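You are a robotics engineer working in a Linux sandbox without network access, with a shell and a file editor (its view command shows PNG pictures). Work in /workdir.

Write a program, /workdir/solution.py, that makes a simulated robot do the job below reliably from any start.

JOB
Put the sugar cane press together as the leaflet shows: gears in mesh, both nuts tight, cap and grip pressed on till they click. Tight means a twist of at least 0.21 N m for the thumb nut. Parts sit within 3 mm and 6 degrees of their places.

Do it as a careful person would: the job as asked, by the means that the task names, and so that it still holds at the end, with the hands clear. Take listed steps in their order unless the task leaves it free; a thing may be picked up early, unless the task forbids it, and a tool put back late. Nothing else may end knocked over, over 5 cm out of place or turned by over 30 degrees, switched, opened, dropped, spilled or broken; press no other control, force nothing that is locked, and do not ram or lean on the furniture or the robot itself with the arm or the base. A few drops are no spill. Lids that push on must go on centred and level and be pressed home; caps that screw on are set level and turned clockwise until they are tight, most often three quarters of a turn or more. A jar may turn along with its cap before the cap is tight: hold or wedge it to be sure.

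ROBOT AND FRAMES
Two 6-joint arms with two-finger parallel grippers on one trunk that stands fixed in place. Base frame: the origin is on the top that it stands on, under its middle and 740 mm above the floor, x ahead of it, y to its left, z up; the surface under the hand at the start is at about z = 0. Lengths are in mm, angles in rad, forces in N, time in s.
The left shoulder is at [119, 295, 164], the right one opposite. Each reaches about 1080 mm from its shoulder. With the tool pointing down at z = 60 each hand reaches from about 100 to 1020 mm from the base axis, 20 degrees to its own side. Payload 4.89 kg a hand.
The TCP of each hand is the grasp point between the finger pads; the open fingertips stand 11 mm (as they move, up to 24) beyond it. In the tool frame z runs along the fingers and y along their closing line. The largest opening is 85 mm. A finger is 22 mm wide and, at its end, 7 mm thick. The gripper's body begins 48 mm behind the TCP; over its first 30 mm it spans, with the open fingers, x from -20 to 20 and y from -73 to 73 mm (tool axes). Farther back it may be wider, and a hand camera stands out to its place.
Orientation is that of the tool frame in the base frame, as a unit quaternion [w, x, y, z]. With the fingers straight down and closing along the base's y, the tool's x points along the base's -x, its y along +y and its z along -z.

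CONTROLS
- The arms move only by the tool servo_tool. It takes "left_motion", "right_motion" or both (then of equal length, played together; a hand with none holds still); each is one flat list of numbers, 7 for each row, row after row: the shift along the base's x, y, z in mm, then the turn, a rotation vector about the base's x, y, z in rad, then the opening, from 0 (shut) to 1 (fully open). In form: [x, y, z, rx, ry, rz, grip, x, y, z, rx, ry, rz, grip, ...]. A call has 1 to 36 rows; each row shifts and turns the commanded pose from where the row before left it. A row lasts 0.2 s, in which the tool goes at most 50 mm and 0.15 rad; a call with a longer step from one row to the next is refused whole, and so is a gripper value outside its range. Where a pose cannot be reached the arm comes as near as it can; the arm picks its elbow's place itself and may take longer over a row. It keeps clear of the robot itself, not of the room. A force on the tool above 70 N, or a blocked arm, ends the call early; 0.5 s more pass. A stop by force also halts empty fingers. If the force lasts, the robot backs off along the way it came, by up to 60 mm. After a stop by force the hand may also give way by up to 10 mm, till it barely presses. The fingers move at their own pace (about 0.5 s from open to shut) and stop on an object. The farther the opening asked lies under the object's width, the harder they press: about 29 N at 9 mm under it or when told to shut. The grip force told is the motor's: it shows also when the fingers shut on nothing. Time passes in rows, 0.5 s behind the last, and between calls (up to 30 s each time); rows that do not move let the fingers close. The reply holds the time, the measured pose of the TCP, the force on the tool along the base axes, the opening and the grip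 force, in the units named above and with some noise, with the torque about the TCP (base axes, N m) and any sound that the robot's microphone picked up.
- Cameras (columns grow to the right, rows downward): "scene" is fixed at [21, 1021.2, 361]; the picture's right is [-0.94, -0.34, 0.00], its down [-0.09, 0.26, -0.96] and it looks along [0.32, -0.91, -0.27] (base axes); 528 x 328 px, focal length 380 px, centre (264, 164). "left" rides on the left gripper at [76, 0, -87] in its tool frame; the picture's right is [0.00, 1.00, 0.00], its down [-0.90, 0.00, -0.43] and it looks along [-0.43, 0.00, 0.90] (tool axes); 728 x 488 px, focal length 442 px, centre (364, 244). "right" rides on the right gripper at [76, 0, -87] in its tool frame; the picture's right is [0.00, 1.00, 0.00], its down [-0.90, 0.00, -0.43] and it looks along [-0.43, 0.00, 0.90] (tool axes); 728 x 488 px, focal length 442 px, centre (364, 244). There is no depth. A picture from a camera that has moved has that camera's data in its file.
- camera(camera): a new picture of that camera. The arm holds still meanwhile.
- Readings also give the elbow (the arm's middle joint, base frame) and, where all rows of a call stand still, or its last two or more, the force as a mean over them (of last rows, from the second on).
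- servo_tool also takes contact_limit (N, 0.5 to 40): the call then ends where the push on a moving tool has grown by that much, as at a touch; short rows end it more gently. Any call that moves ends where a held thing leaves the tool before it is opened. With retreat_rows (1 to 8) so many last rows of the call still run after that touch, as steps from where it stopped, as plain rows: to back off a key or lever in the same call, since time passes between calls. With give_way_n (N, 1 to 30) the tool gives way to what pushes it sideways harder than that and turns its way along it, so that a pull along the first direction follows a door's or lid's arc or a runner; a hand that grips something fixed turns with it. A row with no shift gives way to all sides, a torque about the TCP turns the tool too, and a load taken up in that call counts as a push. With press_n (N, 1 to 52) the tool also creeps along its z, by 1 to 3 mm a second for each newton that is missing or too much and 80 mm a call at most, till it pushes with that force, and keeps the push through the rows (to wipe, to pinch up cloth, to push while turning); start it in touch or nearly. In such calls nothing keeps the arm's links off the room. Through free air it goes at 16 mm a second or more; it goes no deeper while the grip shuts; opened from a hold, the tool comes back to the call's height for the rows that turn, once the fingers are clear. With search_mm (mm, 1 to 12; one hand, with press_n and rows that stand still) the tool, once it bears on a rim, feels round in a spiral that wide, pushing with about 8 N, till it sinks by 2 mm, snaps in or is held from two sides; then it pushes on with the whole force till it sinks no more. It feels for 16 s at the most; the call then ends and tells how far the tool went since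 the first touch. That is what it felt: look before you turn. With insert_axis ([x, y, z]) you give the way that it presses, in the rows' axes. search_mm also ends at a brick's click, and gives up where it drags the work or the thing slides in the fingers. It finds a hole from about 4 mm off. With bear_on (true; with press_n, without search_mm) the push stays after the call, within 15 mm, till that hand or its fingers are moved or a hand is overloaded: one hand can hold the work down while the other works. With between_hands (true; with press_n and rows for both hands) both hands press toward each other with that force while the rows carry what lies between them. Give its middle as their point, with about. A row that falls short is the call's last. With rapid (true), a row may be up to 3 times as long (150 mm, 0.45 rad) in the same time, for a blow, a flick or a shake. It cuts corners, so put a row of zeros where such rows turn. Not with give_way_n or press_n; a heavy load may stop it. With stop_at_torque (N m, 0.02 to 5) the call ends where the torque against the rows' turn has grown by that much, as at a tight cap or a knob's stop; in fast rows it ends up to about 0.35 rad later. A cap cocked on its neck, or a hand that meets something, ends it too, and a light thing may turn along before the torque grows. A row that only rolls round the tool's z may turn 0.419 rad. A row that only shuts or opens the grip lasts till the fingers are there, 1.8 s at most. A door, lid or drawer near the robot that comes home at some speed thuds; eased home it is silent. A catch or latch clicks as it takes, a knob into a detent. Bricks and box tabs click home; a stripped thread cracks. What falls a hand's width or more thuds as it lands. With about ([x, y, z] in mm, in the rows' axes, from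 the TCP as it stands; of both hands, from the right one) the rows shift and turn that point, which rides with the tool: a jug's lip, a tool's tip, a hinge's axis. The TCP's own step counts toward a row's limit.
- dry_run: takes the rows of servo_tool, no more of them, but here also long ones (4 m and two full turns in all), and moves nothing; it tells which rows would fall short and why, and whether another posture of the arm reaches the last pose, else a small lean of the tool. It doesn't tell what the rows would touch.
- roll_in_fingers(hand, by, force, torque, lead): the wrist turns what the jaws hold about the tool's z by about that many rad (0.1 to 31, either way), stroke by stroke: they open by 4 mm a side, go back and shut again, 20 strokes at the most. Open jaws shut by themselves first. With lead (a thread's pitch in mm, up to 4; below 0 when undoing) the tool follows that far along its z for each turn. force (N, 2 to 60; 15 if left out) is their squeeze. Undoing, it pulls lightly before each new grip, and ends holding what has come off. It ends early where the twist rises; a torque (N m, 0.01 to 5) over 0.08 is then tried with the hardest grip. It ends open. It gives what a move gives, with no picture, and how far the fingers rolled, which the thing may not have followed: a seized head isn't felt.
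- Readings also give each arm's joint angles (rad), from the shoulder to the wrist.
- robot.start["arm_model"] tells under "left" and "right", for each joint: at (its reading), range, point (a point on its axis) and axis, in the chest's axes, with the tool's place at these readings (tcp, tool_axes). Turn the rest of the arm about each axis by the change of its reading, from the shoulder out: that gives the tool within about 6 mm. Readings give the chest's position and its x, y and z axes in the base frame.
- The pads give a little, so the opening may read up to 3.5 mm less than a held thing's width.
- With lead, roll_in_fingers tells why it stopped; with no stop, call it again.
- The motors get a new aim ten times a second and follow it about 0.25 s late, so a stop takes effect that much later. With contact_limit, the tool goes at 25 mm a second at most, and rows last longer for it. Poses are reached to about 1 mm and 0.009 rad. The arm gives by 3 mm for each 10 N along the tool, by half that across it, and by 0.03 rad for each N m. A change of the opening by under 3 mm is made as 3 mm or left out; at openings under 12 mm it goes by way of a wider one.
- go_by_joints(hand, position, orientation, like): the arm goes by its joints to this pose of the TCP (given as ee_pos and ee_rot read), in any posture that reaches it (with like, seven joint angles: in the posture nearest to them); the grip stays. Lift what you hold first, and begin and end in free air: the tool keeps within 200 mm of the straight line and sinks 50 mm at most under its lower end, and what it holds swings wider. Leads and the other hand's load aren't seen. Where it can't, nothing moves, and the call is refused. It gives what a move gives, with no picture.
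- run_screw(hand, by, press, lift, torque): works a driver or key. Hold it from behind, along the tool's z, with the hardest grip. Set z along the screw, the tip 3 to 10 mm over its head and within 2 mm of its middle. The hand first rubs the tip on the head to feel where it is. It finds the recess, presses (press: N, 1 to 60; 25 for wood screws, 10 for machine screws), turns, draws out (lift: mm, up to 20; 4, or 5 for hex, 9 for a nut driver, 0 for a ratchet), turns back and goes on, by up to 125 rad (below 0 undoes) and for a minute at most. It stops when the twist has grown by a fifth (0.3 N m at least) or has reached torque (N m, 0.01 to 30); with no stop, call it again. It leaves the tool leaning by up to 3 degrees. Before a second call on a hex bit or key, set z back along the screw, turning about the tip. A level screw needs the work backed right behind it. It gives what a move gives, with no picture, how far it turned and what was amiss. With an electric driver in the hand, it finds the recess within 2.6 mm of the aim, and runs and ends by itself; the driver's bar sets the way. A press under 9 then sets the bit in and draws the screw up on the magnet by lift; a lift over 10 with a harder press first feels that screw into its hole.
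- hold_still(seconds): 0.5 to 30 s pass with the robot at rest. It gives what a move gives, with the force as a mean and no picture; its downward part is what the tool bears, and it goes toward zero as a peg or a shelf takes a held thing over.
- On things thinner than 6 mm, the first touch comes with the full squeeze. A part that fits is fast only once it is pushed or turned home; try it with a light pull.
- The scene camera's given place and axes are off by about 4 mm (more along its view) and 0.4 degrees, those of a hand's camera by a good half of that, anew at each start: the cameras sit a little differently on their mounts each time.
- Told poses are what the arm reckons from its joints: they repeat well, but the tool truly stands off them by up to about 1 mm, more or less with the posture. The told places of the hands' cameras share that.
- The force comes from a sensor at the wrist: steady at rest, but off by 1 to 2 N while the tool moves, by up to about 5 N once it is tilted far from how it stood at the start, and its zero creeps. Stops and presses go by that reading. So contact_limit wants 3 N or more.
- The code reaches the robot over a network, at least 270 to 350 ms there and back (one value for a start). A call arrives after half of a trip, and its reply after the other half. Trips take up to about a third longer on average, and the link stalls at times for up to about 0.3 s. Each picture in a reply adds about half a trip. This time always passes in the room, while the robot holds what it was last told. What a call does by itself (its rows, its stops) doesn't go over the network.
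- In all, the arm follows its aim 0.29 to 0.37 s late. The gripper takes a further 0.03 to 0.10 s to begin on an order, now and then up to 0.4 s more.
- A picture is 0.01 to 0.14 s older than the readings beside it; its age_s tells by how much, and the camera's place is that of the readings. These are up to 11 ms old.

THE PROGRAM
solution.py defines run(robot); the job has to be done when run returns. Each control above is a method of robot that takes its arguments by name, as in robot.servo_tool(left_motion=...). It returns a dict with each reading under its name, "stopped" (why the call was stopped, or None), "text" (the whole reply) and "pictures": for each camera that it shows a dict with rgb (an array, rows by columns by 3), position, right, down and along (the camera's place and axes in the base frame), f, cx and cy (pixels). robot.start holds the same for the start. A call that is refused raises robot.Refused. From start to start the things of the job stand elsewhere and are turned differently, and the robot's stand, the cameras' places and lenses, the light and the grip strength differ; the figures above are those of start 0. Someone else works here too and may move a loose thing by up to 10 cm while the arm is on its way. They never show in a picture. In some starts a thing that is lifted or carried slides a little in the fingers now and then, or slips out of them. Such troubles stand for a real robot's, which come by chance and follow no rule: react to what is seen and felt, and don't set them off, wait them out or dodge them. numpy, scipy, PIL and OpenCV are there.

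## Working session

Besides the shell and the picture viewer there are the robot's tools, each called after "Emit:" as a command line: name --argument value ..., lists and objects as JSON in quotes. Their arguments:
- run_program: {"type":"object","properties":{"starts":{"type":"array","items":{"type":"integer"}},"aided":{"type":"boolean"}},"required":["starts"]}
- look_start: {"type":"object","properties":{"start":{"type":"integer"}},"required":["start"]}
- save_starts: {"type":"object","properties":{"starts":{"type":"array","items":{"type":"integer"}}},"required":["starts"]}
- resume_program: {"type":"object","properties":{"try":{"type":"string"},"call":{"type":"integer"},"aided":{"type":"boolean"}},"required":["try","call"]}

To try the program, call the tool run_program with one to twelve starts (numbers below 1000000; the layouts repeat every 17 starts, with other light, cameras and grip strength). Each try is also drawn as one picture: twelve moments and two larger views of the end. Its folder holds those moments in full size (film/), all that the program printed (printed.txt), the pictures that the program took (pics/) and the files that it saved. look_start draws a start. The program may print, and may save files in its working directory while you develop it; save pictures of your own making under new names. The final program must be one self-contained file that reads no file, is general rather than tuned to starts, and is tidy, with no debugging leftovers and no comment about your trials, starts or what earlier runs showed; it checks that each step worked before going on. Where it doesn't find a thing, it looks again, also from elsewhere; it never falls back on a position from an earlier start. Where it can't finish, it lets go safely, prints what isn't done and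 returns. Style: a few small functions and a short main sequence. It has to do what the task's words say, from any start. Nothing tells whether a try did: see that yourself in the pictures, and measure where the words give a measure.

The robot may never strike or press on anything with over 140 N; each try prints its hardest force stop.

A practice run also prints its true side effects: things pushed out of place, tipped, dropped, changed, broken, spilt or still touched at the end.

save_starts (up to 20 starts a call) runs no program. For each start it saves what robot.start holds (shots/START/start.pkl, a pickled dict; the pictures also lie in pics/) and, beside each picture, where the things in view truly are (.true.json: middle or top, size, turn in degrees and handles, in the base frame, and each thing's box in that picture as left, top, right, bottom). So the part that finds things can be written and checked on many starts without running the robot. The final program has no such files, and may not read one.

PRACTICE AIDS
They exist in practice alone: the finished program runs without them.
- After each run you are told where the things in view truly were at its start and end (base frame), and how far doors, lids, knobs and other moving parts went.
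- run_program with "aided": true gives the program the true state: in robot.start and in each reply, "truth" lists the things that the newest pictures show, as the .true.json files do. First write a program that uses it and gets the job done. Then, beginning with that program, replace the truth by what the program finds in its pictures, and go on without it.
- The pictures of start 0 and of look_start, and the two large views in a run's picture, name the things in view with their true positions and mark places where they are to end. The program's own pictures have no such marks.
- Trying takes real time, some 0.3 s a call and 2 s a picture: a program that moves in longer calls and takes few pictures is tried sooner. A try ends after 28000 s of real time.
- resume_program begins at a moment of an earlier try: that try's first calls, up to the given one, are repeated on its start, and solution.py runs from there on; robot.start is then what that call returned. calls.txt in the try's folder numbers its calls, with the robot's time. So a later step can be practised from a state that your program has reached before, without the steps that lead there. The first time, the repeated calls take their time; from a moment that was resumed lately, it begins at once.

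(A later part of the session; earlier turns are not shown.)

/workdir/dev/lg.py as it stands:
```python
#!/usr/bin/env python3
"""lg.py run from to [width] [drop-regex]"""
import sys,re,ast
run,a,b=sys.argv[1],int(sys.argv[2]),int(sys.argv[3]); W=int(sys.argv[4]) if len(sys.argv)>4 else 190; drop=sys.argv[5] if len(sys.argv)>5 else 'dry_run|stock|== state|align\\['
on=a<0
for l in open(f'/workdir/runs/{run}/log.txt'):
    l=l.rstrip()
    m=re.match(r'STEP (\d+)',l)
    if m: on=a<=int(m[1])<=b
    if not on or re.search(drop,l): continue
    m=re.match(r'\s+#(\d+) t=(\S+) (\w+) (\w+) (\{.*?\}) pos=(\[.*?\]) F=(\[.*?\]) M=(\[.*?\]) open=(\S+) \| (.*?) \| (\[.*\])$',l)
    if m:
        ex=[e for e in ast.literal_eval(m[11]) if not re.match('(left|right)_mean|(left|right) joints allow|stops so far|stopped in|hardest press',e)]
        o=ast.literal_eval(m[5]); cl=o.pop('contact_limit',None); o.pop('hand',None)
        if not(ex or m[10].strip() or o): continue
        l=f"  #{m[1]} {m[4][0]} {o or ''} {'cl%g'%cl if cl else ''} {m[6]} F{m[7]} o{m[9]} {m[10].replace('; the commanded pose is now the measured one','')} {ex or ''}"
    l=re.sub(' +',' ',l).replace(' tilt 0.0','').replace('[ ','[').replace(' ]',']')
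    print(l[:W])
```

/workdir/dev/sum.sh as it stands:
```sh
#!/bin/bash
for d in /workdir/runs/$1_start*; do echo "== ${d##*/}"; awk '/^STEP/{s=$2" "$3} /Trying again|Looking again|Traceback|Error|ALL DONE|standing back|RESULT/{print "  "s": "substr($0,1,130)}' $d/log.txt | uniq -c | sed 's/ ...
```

```bash
cd /workdir; dev/sum.sh 027
```

```text
== 027_start11
      2   0 pan: Trying again: the pan had to be tipped over
  0 pan:   RESULT ok pan true [366.0, -246.0, 47.0] yaw 90.0 tilt 0 pan mid [ 366.03 -244.81   47.45] yaw 90.1 tilt 0.0
  1 nut: Trying again: the nut does not lie as it seemed to
  1 nut:   RESULT ok nut true [446.0, 5.0, 7.0] yaw 172.0 tilt 0 nut mid [ 378.61 -483.08   48.1 ] yaw -45.0 tilt 0.0
  2 crank:   RESULT no set-up crank
  2 crank:   RESULT ok crank true [86.0, -172.0, 61.0] yaw -84.0 tilt 0 crank mid [  85.92 -170.93   60.41] yaw -83.5 tilt 0.1
  3 grip:   RESULT ok grip  grip mid [ 574.93 -454.84   71.1 ] yaw -30.0 tilt 0.0
== 027_start14
  0 spacer:   RESULT ok spacer true [531.0, -10.0, 84.0] yaw 73.0 tilt 0 spacer mid [530.67  -9.87  83.9 ] yaw 90.0 tilt 0.0
  1 cap: Trying again: (set-up) the cap does not sit right in the fingers
      5   1 cap: Trying again: the right hand did not get where it was sent (no free way)
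  1 cap:   RESULT FAILED cap
      5   2 bushing: Trying again: the right hand did not get where it was sent (no free way)
  2 bushing:   RESULT FAILED bushing
      5   3 washer: Trying again: the right hand did not get where it was sent (no free way)
  3 washer:   RESULT FAILED washer
  3 washer: While standing back: the right hand did not get where it was sent (no free way).
== 027_start18
      2   18 cap: Trying again: the cap does not lie as it seemed to.
  19 grip: ALL DONE
== 027_start19
      2   18 cap: Trying again: the cap does not lie as it seemed to.
  19 grip: ALL DONE
== 027_start22
  17 crank: Trying again: the crank does not go onto its place.
  19 grip: ALL DONE
== 027_start23
  19 grip: ALL DONE
== 027_start8
  0 grip:   RESULT ok grip true [515.0, -110.0, 71.0] yaw -1.0 tilt 0 grip mid [ 513.84 -110.14   72.5 ] yaw 165.0 tilt 0.1
  1 nut: Trying again: the nut does not lie as it seemed to
  1 nut:   RESULT ok nut true [229.0, -10.0, 48.0] yaw 132.0 tilt 1 nut mid [228.62 -10.42  48.5 ] yaw -105.0 tilt 0.4
      5   2 washer: Trying again: the washer has slipped out of the fingers
  2 washer:   RESULT FAILED washer
  3 gear:   RESULT ok gear true [268.0, 168.0, 46.0] yaw 107.0 tilt 0 gear mid [268.36 167.95  46.4 ] yaw -12.4 tilt 0.0
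== 027_start9
  0 cap:   RESULT no set-up cap
  0 cap: Trying again: the fingers missed the cap
  0 cap:   RESULT ok cap  cap mid [ 560.17 -481.64   48.8 ] yaw 90.0 tilt 0.0
  1 crank:   RESULT no set-up crank
  1 crank:   RESULT ok crank true [380.0, -487.0, 61.0] yaw -60.0 tilt 0 crank mid [ 379.19 -485.29   60.92] yaw -59.8 tilt 0.2
  2 nut:   RESULT ok nut true [395.0, -13.0, 47.0] yaw -32.0 tilt 1 nut mid [394.11 -12.47  48.2 ] yaw 0.0 tilt 0.0
      3   3 washer: Trying again: the washer has slipped out of the fingers
  3 washer: Trying again: the fingers missed the washer
  3 washer: Trying again: the washer does not lie as it seemed to
  3 washer:   RESULT FAILED washer
```

```bash
cd /workdir && python3 dev/lg.py 027_start14 1 1 250 'dry_run|== state|truth' | head -20; echo; python3 dev/lg.py 027_start8 2 2 250 'dry_run|== state|truth' | head -34
```

```text
STEP 1 cap
 #230 plan right cap mid [561.13 -240.28 8.] yaw 0.0 from [413.25 0.45 29.03 0.45 -0.22 0.1] room [3.47 18.3 44.71] to [525.52 -308.21 18.42] [-0.52 0.69 0.39] room [7.31 20.06 inf] 157cpu
 #238 examine cap mid [561.56 -240.4 8.] yaw 0.0 moved [0.44 -0.13 0.] 0deg clear 0.68
 #246 load moved [-1.39 0.01 0.79] 0.0deg
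 #248 r cl4 [525.7, -308.5, 21.6] F[1.3, 0.5, 2.7] o20.8 touch 
 #248 let go cap mid [515.07 -289.91 11.99] yaw 105.4 tilt 90.1
 #253 plan right cap mid [515. -290. 10.27] yaw -60.0 tilt 90.0 from [459.41 0.56 29.03 -0.02 -0.5 1.27] room [3.47 22.23 36.17] to [584.38 -396.25 17.15] [-0.6 0.62 0.33] room [6.04 18.79 inf] 166cpu
 #261 examine cap mid [524.54 -309.29 11.04] yaw 120.6 tilt 101.2 moved [9.54 -19.29 0.77] 12deg clear 0.35
Trying again: (set-up) the cap does not sit right in the fingers
 SET UP DONE
Trying again: the right hand did not get where it was sent (no free way)
Trying again: the right hand did not get where it was sent (no free way)
Trying again: the right hand did not get where it was sent (no free way)
Trying again: the right hand did not get where it was sent (no free way)
Trying again: the right hand did not get where it was sent (no free way)
 RESULT FAILED cap

STEP 2 washer
 #369 plan left washer mid [381.68 489.85 18.] yaw 0.0 from [372.09 0.25 36.66 -0.17 -0.05 0.09] room [4.42 25. inf] to [487.8 305. 19.66] [-0.17 -0.04 0.04] room [5.29 25. inf] 202cpu
 #377 examine washer mid [381.8 490.06 18.58] yaw 0.0 moved [0.12 0.21 0.58] 0deg clear 0.74 true [382.0, 490.0, 18.0] yaw -83.0 tilt 0
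 #383 load moved [-3.37 0. 3.88] 6.0deg
 #385 l cl4 [487.1, 305.2, 26.0] F[-0.3, -0.9, 0.5] o22.8 touch 
 #385 let go washer mid [484.5 305.06 2.25] yaw -30.1 tilt 0.3
 SET UP DONE
 #451 take_stock washer 20 views 25s
 #456 plan left washer mid [482.31 304.88 1.] yaw -30.0 from [437.75 -0.27 23.12 0. 0. -0.22] room [0.31 14.01 52.08] to [379.89 168.24 152.12] [0. 0. -0.07] room [15.02 25. inf] 230cpu
 #464 examine washer mid [482.39 304.57 1.] yaw -30.0 moved [0.07 -0.31 0.] 0deg clear 0.59 true [483.0, 305.0, 1.0] yaw -107.0 tilt 0
 #472 l cl3 [482.3, 304.1, 23.2] F[-0.3, -0.4, 0.9] o30.8 touch 
Trying again: the washer has slipped out of the fingers
 #540 take_stock washer 20 views 25s
 new washer mid [482.95 303.38 1.] yaw 0.0 true [483.0, 303.0, 1.0] yaw -106.0 tilt 0
 #545 plan left washer mid [482.95 303.38 1.] yaw 0.0 from [438.76 -0.27 23.12 0. 0. -0.74] room [0.31 15.53 52.74] to [379.89 168.24 152.12] [0. 0. -0.07] room [15.02 25. inf] 258cpu
 #553 examine washer mid [483.41 303.33 1.] yaw 0.0 moved [0.46 -0.04 0.] 0deg clear 0.58 true [483.0, 303.0, 1.0] yaw -106.0 tilt 0
 #559 l cl3 [484.1, 303.3, 23.0] F[0.0, 0.2, 1.2] o31.6 touch 
 #563 l [483.6, 303.7, 60.9] F[0.1, -0.5, -0.6] o23.6 stopped in row 3 (left hand): the held thing left the tool 
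Trying again: the washer has slipped out of the fingers
 #627 take_stock washer 20 views 24s
 new washer mid [482.17 304.1 1.] yaw 0.0 true [483.0, 304.0, 1.0] yaw -105.0 tilt 0
 #632 plan left washer mid [482.17 304.1 1.] yaw 0.0 from [437.81 -0.27 23.12 0. -0. 1.09] room [0.31 16.17 52.1] to [379.89 168.24 152.12] [0. 0. -0.07] room [15.02 25. inf] 285cpu
 #640 examine washer mid [482.39 303.49 1.] yaw 0.0 moved [0.22 -0.61 0.] 0deg clear 0.53 true [483.0, 304.0, 1.0] yaw -105.0 tilt 0
 #646 l cl3 [482.4, 303.2, 23.2] F[0.3, -0.7, 0.8] o30.8 touch 
Trying again: the washer has slipped out of the fingers
 #714 take_stock washer 20 views 16s
 new washer mid [482.82 304.44 1.] yaw 0.0 true [483.0, 304.0, 1.0] yaw -105.0 tilt 0
 #719 plan left washer mid [482.82 304.44 1.] yaw 0.0 from [438.36 -0.27 23.12 -0. 0. -2.05] room [0.31 22.31 52.48] to [379.89 168.24 152.12] [0. 0. -0.07] room [15.02 25. inf] 303cpu
 #727 examine washer mid [483.09 304.86 1.] yaw 0.0 moved [0.27 0.43 0.] 0deg clear 0.68 true [483.0, 304.0, 1.0] yaw -105.0 tilt 0
 #731 l cl3 [483.3, 304.9, 23.1] F[0.3, -0.4, 0.7] o30.8 touch 
Trying again: the washer has slipped out of the fingers
 #799 take_stock washer 20 views 17s
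 new washer mid [480.71 303.97 1.] yaw 0.0 true [481.0, 304.0, 1.0] yaw -105.0 tilt 0
 #804 plan left washer mid [480.71 303.97 1.] yaw 0.0 from [436.44 -0.27 23.12 -0. -0. 2.4] room [0.31 14.49 51.13] to [379.89 168.24 152.12] [0. 0. -0.07] room [15.02 25. inf] 323cpu
```

```bash
cd /workdir && python3 dev/lg.py 027_start18 18 18 220 'dry_run|== state|truth|plan: none' | head -20; echo; python3 dev/lg.py 027_start19 18 18 220 'dry_run|== state|truth|plan: none' | head -12; echo; python3 dev/lg.py 027_start22 17 17 200 'dry_run|== state|truth|plan: none'; python3 dev/lg.py 027_start22 19 19 200 'dry_run|== state|truth|plan: none' | tail -8
```

```text
STEP 18 cap 0
 #859 plan left cap mid [464.13 28.44 8.] yaw 0.0 from [576.74 -0.69 28.33 -0.06 -0.16 2.16] room [3.6 16.04 46.21] to [228.58 37.45 28.33] [0.17 0.02 0.24] room [13.6 25. inf] 165cpu
 #867 examine cap mid [462.59 28.65 8.] yaw 0.0 moved [-1.54 0.21 0.] 0deg clear 0.71
 #875 l cl4 [228.6, 37.6, 28.6] F[-0.8, 0.1, 1.3] o20.8 touch 
 #875 let go cap mid [230.15 35.1 7.9] yaw 89.9 tilt 0.2
 #880 plan left cap mid [230. 35. 8.] yaw 90.0 from [421.05 -1.16 27.3 0. 0. -0.05] room [4.14 25. inf] to [379.82 -50.32 185.3] [0. 0. 0.05] room [14.14 25. inf] 167cpu
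 #888 locate[see_mate] drive roller mid [379.49 -50.98 98.9] yaw 33.7 moved [-0.13 -0.91 -0.29] clear 0.51 true [380.0, -50.0, 99.0] yaw 151.0 tilt 0
 #896 examine cap mid [228.61 36.62 8.] yaw -90.0 tilt 180.0 moved [-1.39 1.62 0.] 180deg clear 0.54
Trying again: the cap does not lie as it seemed to.
 #899 plan left cap mid [228.61 36.62 8.] yaw -90.0 tilt 180.0 from [302.3 -1.31 29.03 0.43 0.25 -0.06] room [3.47 25. inf] to [270.52 188.21 18.42] [-0.31 -0.81 -0.45] room [7.31 20.06 inf] 180cpu
 #907 examine cap mid [228.35 36.12 8.] yaw 90.0 moved [-0.26 -0.51 0.] 180deg clear 0.58
Trying again: the cap does not lie as it seemed to.
 #910 plan left cap mid [228.35 36.12 8.] yaw 90.0 from [419.36 -1.16 27.3 -0. 0. -0.05] room [4.14 25. inf] to [379.82 -50.32 185.3] [0. 0. 0.05] room [14.14 25. inf] 181cpu
 #918 locate[see_mate] drive roller mid [379.15 -50.74 99.38] yaw 32.8 moved [-0.34 0.24 0.48] clear 0.55 true [380.0, -50.0, 99.0] yaw 151.0 tilt 0
 #926 examine cap mid [228.22 35.89 8.] yaw 90.0 moved [-0.13 -0.23 0.] 0deg clear 0.56
 #937 load moved [0.01 -0. -2.] 0.0deg
 #939 l cl4 [379.5, -50.6, 191.8] F[-1.0, 0.1, 1.2] o20.8 touch 
 #939 entered turn 0 above seat [0.14 0.3 8.1]
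 #940 l cl7 [379.5, -51.0, 186.9] F[-1.4, 0.4, 1.7] o20.8 touch 
 #941 l {'press_n': 15} [380.2, -51.5, 185.6] F[-2.0, 2.1, 15.0] o20.8 ['heard=snap']

STEP 18 cap 0
 #793 plan right cap mid [255.07 -170.74 8.] yaw 0.0 from [316.46 0.91 27.3 0. -0. -0.05] room [4.14 25. inf] to [380.67 0.19 185.3] [0. -0. -0.12] room [14.14 25. inf] 158cpu
 #801 locate[see_mate] drive roller mid [380.36 0.27 100.93] yaw -41.9 moved [-0.06 -0.06 0.01] clear 0.53 true [380.0, 0.0, 99.0] yaw 91.0 tilt 0
 #809 examine cap mid [253.83 -170.83 8.] yaw 180.0 tilt 180.0 moved [-1.24 -0.09 0.] 180deg clear 0.53
Trying again: the cap does not lie as it seemed to.
 #812 plan right cap mid [253.83 -170.83 8.] yaw 180.0 tilt 180.0 from [290.89 1.33 29.03 -0.01 -0.5 1.06] room [3.47 25. inf] to [488.21 -300.52 18.42] [-0.74 0.45 0.17] room [7.31 20.06 inf] 174cpu
 #820 examine cap mid [254.99 -170.67 8.] yaw 0.0 moved [1.16 0.17 0.] 180deg clear 0.55
Trying again: the cap does not lie as it seemed to.
 #823 plan right cap mid [254.99 -170.67 8.] yaw 0.0 from [316.46 0.91 27.3 0. -0. -0.05] room [4.14 25. inf] to [380.67 0.19 185.3] [0. -0. -0.12] room [14.14 25. inf] 175cpu
 #831 locate[see_mate] drive roller mid [380.2 0.42 101.36] yaw -46.9 moved [-0.16 0.14 0.43] clear 0.50 true [380.0, 0.0, 99.0] yaw 91.0 tilt 0
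 #839 examine cap mid [254.91 -170.7 8.] yaw 0.0 moved [-0.08 -0.03 0.] 0deg clear 0.53
 #855 entered turn 0 above seat [0.2 -0.26 2.4]

STEP 17 crank 0
 #860 plan right crank mid [292.41 -207.32 19.75] yaw 83.8 from [314.1 1.07 43.55 0.13 -0.32 0.71] room [17.13 25. inf] to [180.4 17.1 43.55] [0.33 -0.1 -0.05] room [25. 25. 42.33] 160cpu
 #868 examine crank mid [292.31 -207.78 19.75] yaw 83.4 moved [-0.11 -0.46 -0.] 0deg clear 0.74 true [292.0, -207.0, 20.0] yaw 83.0 tilt 0
 #876 r cl4 [180.5, 17.6, 44.0] F[0.0, -1.6, 1.1] o9.9 touch 
 #876 let go crank mid [230.09 -4.54 20.46] yaw 149.9 tilt 0.3
 #883 plan left crank mid [230. -5. 19.75] yaw 150.0 from [487.31 -1.14 26.25 0. 0. -0.34] room [4.14 25. 52.59] to [379.69 -113.61 174.25] [-0. 0. -2.38] room [15.14 25. inf] 163cpu
 #891 locate[see_mate] drive roller mid [380.73 -99.57 98.45] yaw -21.3 moved [0.19 -0.2 -0.13] clear 0.52 true [380.0, -100.0, 99.0] yaw 29.0 tilt 0
 #899 examine crank mid [229.77 -2.77 19.75] yaw 150.1 moved [-0.23 2.23 0.] 0deg clear 0.72 true [230.0, -4.0, 20.0] yaw 150.0 tilt 0
 #912 l cl4 [382.5, -113.3, 182.1] F[0.0, -0.6, -2.7] o27.5 touch 
 #914 load moved [0.01 -0.01 -1.2] 0.0deg
 #918 l cl4 [386.4, -112.4, 182.2] F[0.4, -0.3, -3.2] o27.5 touch 
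 #923 l cl4 [378.6, -113.3, 179.9] F[0.8, -0.2, -2.4] o27.5 touch 
 #929 l cl4 [382.7, -112.1, 184.2] F[1.0, -1.3, -2.6] o27.5 touch 
 #936 l cl4 [382.4, -114.4, 181.5] F[-0.1, -0.6, -3.0] o27.5 touch 
 #940 l cl4 [382.0, -113.7, 181.5] F[0.1, -1.2, -2.2] o27.5 touch 
 #946 l cl4 [384.0, -113.1, 183.8] F[0.7, -0.2, -2.5] o27.5 touch 
 #950 l cl4 [382.7, -114.0, 181.6] F[0.4, -0.7, -2.5] o27.5 touch 
 #959 l cl4 [382.3, -111.6, 184.2] F[0.4, -0.5, -2.2] o27.5 touch 
 #965 l cl4 [382.6, -115.1, 181.8] F[0.2, 0.2, -2.6] o27.5 touch 
 #969 l cl4 [382.2, -114.8, 181.7] F[0.5, -0.4, -1.9] o27.5 touch 
 #978 l cl4 [383.8, -111.9, 184.1] F[0.3, -0.6, -2.2] o27.5 touch 
 #986 l cl4 [383.9, -114.5, 183.3] F[0.7, -1.2, -2.1] o27.5 touch 
 #994 l cl4 [381.2, -112.1, 184.0] F[1.6, -0.5, -2.0] o27.5 touch 
Trying again: the crank does not go onto its place.
 #999 l cl4 [262.4, -21.1, 26.7] F[0.7, -0.3, 0.2] o27.5 touch 
 #999 let go crank mid [230.19 -2.74 21.37] yaw 150.2 tilt 0.5
 #1069 take_stock crank 20 views 97s
 #1074 plan left crank mid [230.65 -2.57 19.75] yaw 150.5 from [485.19 -1.14 26.25 -0. -0. -0.34] room [4.14 25. 52.45] to [379.69 -113.61 174.25] [-0. 0. -2.38] room [15.14 25. inf] 279cpu
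 #1082 locate[see_mate] drive roller mid [380.77 -99.21 98.96] yaw -19.4 moved [0.03 0.36 0.5] clear 0.51 true [380.0, -100.0, 99.0] yaw 29.0 tilt 0
 #1090 examine crank mid [230.16 -1.57 19.75] yaw 150.5 moved [-0.49 1. 0.] 0deg clear 0.68 true [230.0, -3.0, 20.0] yaw 151.0 tilt 0
 #1104 l cl4 [383.4, -113.0, 182.7] F[0.7, -1.5, -1.9] o27.5 touch 
 #1111 l cl4 [387.2, -111.6, 183.1] F[1.0, -0.6, -2.1] o27.5 touch 
 #1118 entered turn -0.3 above seat [-0.37 -0.4 3.12]
 #1122 let go crank mid [380.48 -150.12 168.15] yaw -90.1 tilt 0.5
 #1131 locate[install] crank mid [381.63 -149.49 166.82] yaw -89.6 moved [0.87 0.72 -0.93] clear 0.72 true [381.0, -151.0, 168.0] yaw -89.0 tilt 0
 #1243 plan right grip mid [500. -485. 31.] yaw -60.0 from [444.68 -0.15 59.05 0. -0. 0.07] room [25. 25. inf] to [379.92 -205.19 217.05] [0. -0. -0.02] room [21.84 25. inf] 305cpu
 #1251 locate[see_mate] crank mid [381.55 -150.31 167.65] yaw -89.3 moved [0.8 -0.1 -0.1] clear 0.71 true [381.0, -151.0, 168.0] yaw -89.0 tilt 0
 #1259 examine grip mid [500.13 -485.34 31.] yaw -60.0 moved [0.13 -0.34 0.] 0deg clear 0.64
 #1268 entered turn 0 above seat [-0.1 -0.17 23.9]
 #1270 r {'press_n': 15} [383.2, -204.6, 216.5] F[1.3, -4.6, 13.9] o25.0 
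 #1271 r {'press_n': 25} [384.1, -204.9, 214.5] F[-0.1, -6.1, 23.6] o25.0 ['heard=snap']
 #1272 let go grip mid [382.46 -204.83 186.] yaw -15.6 tilt 0.6
ALL DONE
```

```bash
cd /workdir; ls; wc -l src/*; cat src/a_geometry.py src/b_parts.py
```

```text
dev
pics
runs
shots
solution.py
src
start0
  187 src/a_geometry.py
  140 src/b_parts.py
  363 src/c_vision.py
  194 src/d_arms.py
  155 src/e_bench.py
  323 src/f_handling.py
  225 src/g_steps.py
   33 src/h_main.py
 1620 total
"""Assemble the sugar cane press in the order of its leaflet.

Lengths are in mm and angles in rad; a pose is a 4 x 4 matrix in the robot's base frame.
"""
import copy
import itertools
from collections import deque
from dataclasses import dataclass
from functools import cached_property, lru_cache

import cv2
import numpy as np
from scipy.optimize import least_squares
from scipy.spatial import cKDTree
from scipy.spatial.transform import Rotation

X, Y, Z = np.eye(3)
PI = np.pi


class Trouble(Exception):
    """Something did not work and may be tried again; place is where to look first."""

    def __init__(self, message, place=None):
        super().__init__(message)
        self.place = place


class Mistaken(Trouble):
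    """A part is not where it seemed to be, so that what is seen at that place is to be doubted."""


class Surprise(Trouble):
    """A part is seen clearly to lie otherwise than was thought, so that only the plan has to change."""


# ---------------------------------------------------------------- geometry

def unit(v):
    return v / np.linalg.norm(v, axis=-1, keepdims=True)


def pose(position=(0, 0, 0), turn=(0, 0, 0)):
    T = np.eye(4)
    T[:3, :3] = turn if np.ndim(turn) == 2 else Rotation.from_rotvec(turn).as_matrix()
    T[:3, 3] = position
    return T


def at(x=0.0, y=0.0, z=0.0, yaw=0.0):
    return pose((x, y, z), yaw * Z)


def inverse(T):
    return pose(-T[:3, 3] @ T[:3, :3], T[:3, :3].T)


def apply(T, points):
    return np.asarray(points, float) @ T[:3, :3].T + T[:3, 3]


def yaw_of(T, axis=0):
    return np.arctan2(T[1, axis], T[0, axis])


def wrap(angle, period=2 * PI):
    return (angle + period / 2) % period - period / 2


def turn_between(A, B):
    return Rotation.from_matrix(B[:3, :3] @ A[:3, :3].T).as_rotvec()


def gap(A, B):
    return np.linalg.norm(A[:3, 3] - B[:3, 3])


def tilt_between(A, B):
    return np.arccos(np.clip(A[:3, 2] @ B[:3, 2], -1, 1))


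def corners_of(x0, x1, y0, y1, z0, z1):
    return np.array([(x, y, z) for x in (x0, x1) for y in (y0, y1) for z in (z0, z1)])


def polar(radius, angle):
    return np.c_[radius * np.cos(angle), radius * np.sin(angle)]


def circle(r, x=0.0, y=0.0):
    return polar(r, np.linspace(0, 2 * PI, 16 + 4 * int(r), endpoint=False)) + (x, y)


def hexagon(across_flats):
    return polar(across_flats / np.sqrt(3), PI / 6 + np.arange(6) * PI / 3)


def box(x0, x1, y0, y1):
    return np.array([(x0, y0), (x1, y0), (x1, y1), (x0, y1)], float)


class Prism:
    """A counter-clockwise outline drawn out from z0 to z1; a bore if it is hollow."""

    def __init__(self, corners, z0, z1, hollow=False):
        self.corners, self.z0, self.z1, self.hollow = corners, z0, z1, hollow
        sides = np.roll(corners, -1, 0) - corners
        counts = np.ceil(np.linalg.norm(sides, axis=1) / 2).astype(int)
        self.normals = unit(sides)[:, ::-1] * (1, -1)
        self.rim = np.vstack([a + np.outer(np.arange(n) + 0.5, d / n) for a, d, n in zip(corners, sides, counts)])
        self.along = np.repeat(unit(sides), counts, axis=0)
        self.outward = self.along[:, ::-1] * ((-1, 1) if hollow else (1, -1))

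    def outline_from(self, eye):
        """Points on its upright edges that are sharp or that bound it as seen from eye."""
        facing = ((eye[:2] - self.corners) * self.normals).sum(1) > 0
        sharp = (self.normals * np.roll(self.normals, 1, 0)).sum(1) < 0.55
        corners = [] if self.hollow else self.corners[(facing != np.roll(facing, 1)) | (facing & sharp)]
        return np.array([(*c, z) for c in corners for z in np.arange(self.z0 + 1, self.z1 - 0.5, 2.0)]).reshape(-1, 3)


def bore(corners, z0, z1):
    return Prism(corners, z0, z1, hollow=True)


def raised(flat, z):
    return np.c_[flat, np.full(len(flat), float(z))]


class Shape:
    """The solid model of a kind of part, standing on z = 0 as it does in the press."""

    def __init__(self, colour, period, *prisms):
        self.colour, self.period, self.prisms = colour, period, prisms
        solid = np.vstack([raised(p.corners, z) for p in prisms if not p.hollow for z in (p.z0, p.z1)])
        self.low, self.high = solid.min(0), solid.max(0)
        self.middle = (self.low + self.high) / 2
        self.grain = max(0.15, (self.high - self.low).max() / 2000)
        self.levels = np.unique([(p.z0, p.z1) for p in prisms])
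        self.layers = np.zeros((len(self.levels), *np.int32((self.high - self.low)[1::-1] / self.grain + 2)), np.uint8)
        for p in prisms:
            for k in np.flatnonzero((self.levels >= p.z0) & (self.levels < p.z1)):
                cv2.fillPoly(self.layers[k], [np.int32((p.corners - self.low[:2]) / self.grain + 0.5)], int(not p.hollow))

    def holds(self, points):
        solid = ((points > self.low) & (points < self.high)).all(-1)
        x, y = np.int32((points[solid, :2] - self.low[:2]) / self.grain + 0.5).T
        solid[solid] = self.layers[np.searchsorted(self.levels, points[solid, 2]) - 1, y, x]
        return solid

    @cached_property
    def rims(self):
        """Points and directions of its sharp level edges."""
        found = []
        for p in self.prisms:
            for z, up in ((p.z0, -0.35), (p.z1, 0.35)):
                inside, above, beside = (self.holds(raised(p.rim + side * p.outward, z + rise))
                                         for side, rise in ((-0.35, -up), (-0.35, up), (0.35, -up)))
                found.append(np.c_[raised(p.rim, z), raised(p.along, 0)][inside & ~above & ~beside])
        return np.hsplit(np.vstack(found), 2)

    @cached_property
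    def skin(self):
        """Points spread over its walls and tops."""
        grid = np.mgrid[self.low[0]:self.high[0]:6, self.low[1]:self.high[1]:6].reshape(2, -1).T
        tops = [raised(grid, z)[self.holds(raised(grid, z - 0.1)) & ~self.holds(raised(grid, z + 0.1))] for z in self.levels]
        walls = [raised(p.rim[::2], z) for p in self.prisms if not p.hollow
                 for z in np.linspace(p.z0, p.z1, 2 + int(p.z1 - p.z0) // 6)]
        return np.vstack(tops + walls)

    def hides(self, points, eye):
        """Which of the points it hides from eye, all in its own frame."""
        rays = unit(eye - points) + 1e-9
        ends = np.sort([(self.low - points) / rays, (self.high - points) / rays], axis=0)
        near, far = np.maximum(ends[0].max(1), 0.8), ends[1].min(1)
        hidden = far > near
        steps = near[hidden, None] + (far - near)[hidden, None] * np.linspace(0.02, 1, 40) ** 2
        hidden[hidden] = self.holds(points[hidden, None] + steps[..., None] * rays[hidden, None]).any(1)
        return hidden

    def edges_from(self, eye):
        """Points and directions of the edges that can be seen from eye."""
        upright = np.vstack([p.outline_from(eye) for p in self.prisms])
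        points, along = np.vstack([self.rims[0], upright]), np.vstack([self.rims[1], np.tile(Z, (len(upright), 1))])
        aside = unit(np.cross(along, eye - points))
        seen = ~self.hides(points + 0.35 * aside, eye) | ~self.hides(points - 0.35 * aside, eye)
        return points[seen], along[seen]


# ---------------------------------------------------------------- the parts

AXES = (-48.0, 0.0, 48.0)       # roller axes along the base
RODS = (-118.0, 118.0)          # tie rods along the base
THROW = 105.0                   # from the crank's hub to its pin


def gear_outline():
    radii, flanks = np.array([19, 23.3, 27.3, 27.3, 23.3, 19]), np.array([-2.9, -2.4, -1, 1, 2.4, 2.9])
    return polar(np.tile(radii, 12), (np.arange(12)[:, None] * PI / 6 + flanks / radii).ravel())


def crank_outline():
    return np.vstack([polar(15, np.linspace(1.54, 2 * PI - 1.54, 20)),
                      polar(12, np.linspace(-1.54, 1.54, 16)) + (THROW, 0)])


def pad_outline(half, tip):
    """A finger's pad along the tool's z and x, with the fingers wide open."""
    quarter = polar(4, np.linspace(0, PI / 2, 5)) + (tip - 4, half - 4)
    return np.vstack([(-27, -half), quarter[::-1] * (1, -1), quarter, (-27, half)])


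def roller(hex_top, *stub):
    return Shape("grey", PI / 3, Prism(circle(7), 0, 12), Prism(circle(22.8), 12, 83), Prism(circle(21.6), 83, 84),
                 Prism(circle(7), 84, 100), Prism(hexagon(10.4), 100, hex_top - 2),
                 Prism(hexagon(8.3), hex_top - 2, hex_top), *stub)


SHAPES = {
    "pads": Shape("black", 0, Prism(pad_outline(11.2, 10.1), -48.9, -43.8), Prism(pad_outline(10.8, 10.6), -43.8, -42.5),
                  Prism(pad_outline(10.8, 10.6), 42.5, 43.8), Prism(pad_outline(11.2, 10.1), 43.8, 48.9)),
    "post": Shape("black", 0, Prism(circle(77), 0, 60), Prism(circle(62), 60, 228)),
    "leaflet": Shape("paper", 2 * PI, Prism(box(5, 195, -212, 212), 0, 20), Prism(box(70, 195, -212, 212), 20, 140),
                     Prism(box(190, 500, -900, 900), 0, 300)),
    "base": Shape("red", PI, Prism(box(-138.5, 138.5, -35.5, 35.5), 0, 29.7),
                  *[p for x in AXES for p in (Prism(circle(11.5, x), 29, 44.7), bore(circle(7.5, x), 30, 45))],
                  *[Prism(circle(4, x), 29, 144.5) for x in RODS]),
    "holder": Shape("wood", PI, Prism(box(-110, 110, -32, 32), 0, 20), *[bore(circle(7.6, x), 2, 20) for x in (-75, 0, 75)]),
    "rack": Shape("wood", 2 * PI, Prism(box(-110, 110, -28, 28), 0, 8),
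                  *[Prism(box(x - 4.5, x + 4.5, -21, 21), 8, 17) for x in (-85, -35)]),
    "pan": Shape("grey", 2 * PI, Prism(box(-88, 88, -29.2, 29.2), 0, 14.5), Prism(box(-13, 13, -62, -27), 0, 11.5),
                 bore(box(-85.5, 85.5, -26.7, 26.7), 2, 15), bore(box(-10.5, 10.5, -63, -26), 2, 15),
                 *[bore(circle(12.8, x), 0, 2) for x in AXES]),
    "side roller": roller(116),
    "drive roller": roller(125, Prism(circle(4), 125, 133), Prism(circle(3.2), 133, 134)),
    "spacer": Shape("grey", 0, Prism(circle(10), 0, 89), bore(circle(5.6), 0, 89)),
    "plate": Shape("red", PI, Prism(box(-135, 135, -25, 25), 0, 10),
                   *[bore(circle(10.8, x), 0, 10) for x in AXES], *[bore(circle(4.6, x), 0, 10) for x in RODS]),
    "bushing": Shape("brass", 0, Prism(circle(10.1), 0, 10), Prism(circle(14.5), 10, 14), bore(circle(7.7), 0, 14)),
    "washer": Shape("grey", 0, Prism(circle(12), 0, 2), bore(circle(4.7), 0, 2)),
    "nut": Shape("black", 0, Prism(circle(7), 0, 4), Prism(circle(13.8), 3.5, 13), Prism(circle(13.1), 13, 14),
                 bore(circle(4.3), 0, 14)),
    "gear": Shape("grey", PI / 3, Prism(gear_outline(), 0, 14), bore(hexagon(11.3), 0, 14)),
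    "crank": Shape("red", 2 * PI, Prism(crank_outline(), 0, 10), Prism(circle(5, THROW), 10, 39.5),
                   bore(hexagon(11.5), 0, 10)),
    "cap": Shape("black", 0, Prism(circle(10.3), 0, 13), Prism(circle(7.5), 13, 16), bore(circle(4.3), 0, 10)),
    "grip": Shape("wood", 0, Prism(circle(12.5), 0, 59), Prism(circle(9.5), 59, 62), bore(circle(5.4), 0, 31)),
}
# What the arms keep clear of at the back: the leaflet's slanting page and the wall behind it.
SHAPES["leaflet"].skin = np.vstack([np.mgrid[-212:213:8, 0:270:8].reshape(2, -1).T @ [Y, Z + X / 2],
                                    np.mgrid[215:216, -900:900:20, 0:700:20].reshape(3, -1).T])

# How the parts may lie about, as turns from the way they stand in the press.
STANDING, LYING, UPSIDE_DOWN = 0 * Y, PI / 2 * Y, PI * Y
RESTS = {**dict.fromkeys(SHAPES, (STANDING,)),
         **dict.fromkeys(("side roller", "drive roller", "spacer"), (STANDING, LYING)),
         **dict.fromkeys(("nut", "cap", "grip"), (STANDING, LYING, UPSIDE_DOWN)),
         "bushing": (STANDING, 1.16 * Y, UPSIDE_DOWN),
         "crank": (STANDING, PI / 2 * X, -PI / 2 * X, 3.4 * Y),
         "pan": (STANDING, UPSIDE_DOWN)}


def resting(kind, turn=STANDING, height=0.0):
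    """The pose in which a part rests at this height, with its middle over the origin."""
    shape, T = SHAPES[kind], pose(turn=turn)
    return pose((*-apply(T, shape.middle)[:2], height - apply(T, shape.skin)[:, 2].min())) @ T


@dataclass(eq=False)
class Thing:
    kind: str
    pose: np.ndarray

    @property
    def shape(self):
        return SHAPES[self.kind]

    @property
    def middle(self):
        return apply(self.pose, self.shape.middle)

    @property
    def skin(self):
        return apply(self.pose, self.shape.skin)

    @property
    def bottom(self):
        return self.skin[:, 2].min()

    @property
    def upright(self):
        return self.pose[2, 2] > 0.98

    @property
    def lying(self):
        return abs(self.pose[2, 2]) < 0.7

    def turned_over(self):
        """The same part in the same place, end for end."""
        heart = apply(self.pose, 47.5 * Z) if "roller" in self.kind else self.middle
        T = pose(heart, PI * (Z if self.lying else self.pose[:3, 1])) @ pose(-heart) @ self.pose
        return Thing(self.kind, at(z=self.bottom - Thing(self.kind, T).bottom) @ T)


@lru_cache(maxsize=None)
def hand_boxes(opening):
    """The hand as rows of x0, x1, y0, y1, z0, z1 in the tool frame: fingers first, then what is behind them."""
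    h, tip = opening / 2, tip_reach(opening)
    finger = [(-11, 11, h, h + 7.5, tip - 6, tip), (-11.5, 11.5, h, h + 14, tip - 42, tip - 6),
              (-19, 19, h, min(h + 38, 74), -49, tip - 42)]
    mirrored = [(x0, x1, -y1, -y0, z0, z1) for x0, x1, y0, y1, z0, z1 in finger]
    return np.array(finger + mirrored + [(-19, 19, -74, 74, -100, -49), (-57, 0, -19, 19, -122, -82),
                                         (0, 101, -15, 15, -128, -82)])


@lru_cache(maxsize=None)
def finger_shape(opening):
    return Shape("black", 0, *[Prism(box(*b[:4]), *b[4:]) for b in hand_boxes(opening)[:6]])


def tip_reach(opening):
    """How far the fingertips stand beyond the TCP."""
    return np.sqrt(57.05 ** 2 - (opening / 2 - 5) ** 2) - 32.5


def lowest_tip(tool, opening):
    return min(apply(tool, corners_of(*b))[:, 2].min() for b in hand_boxes(round(opening))[[0, 3]])
```

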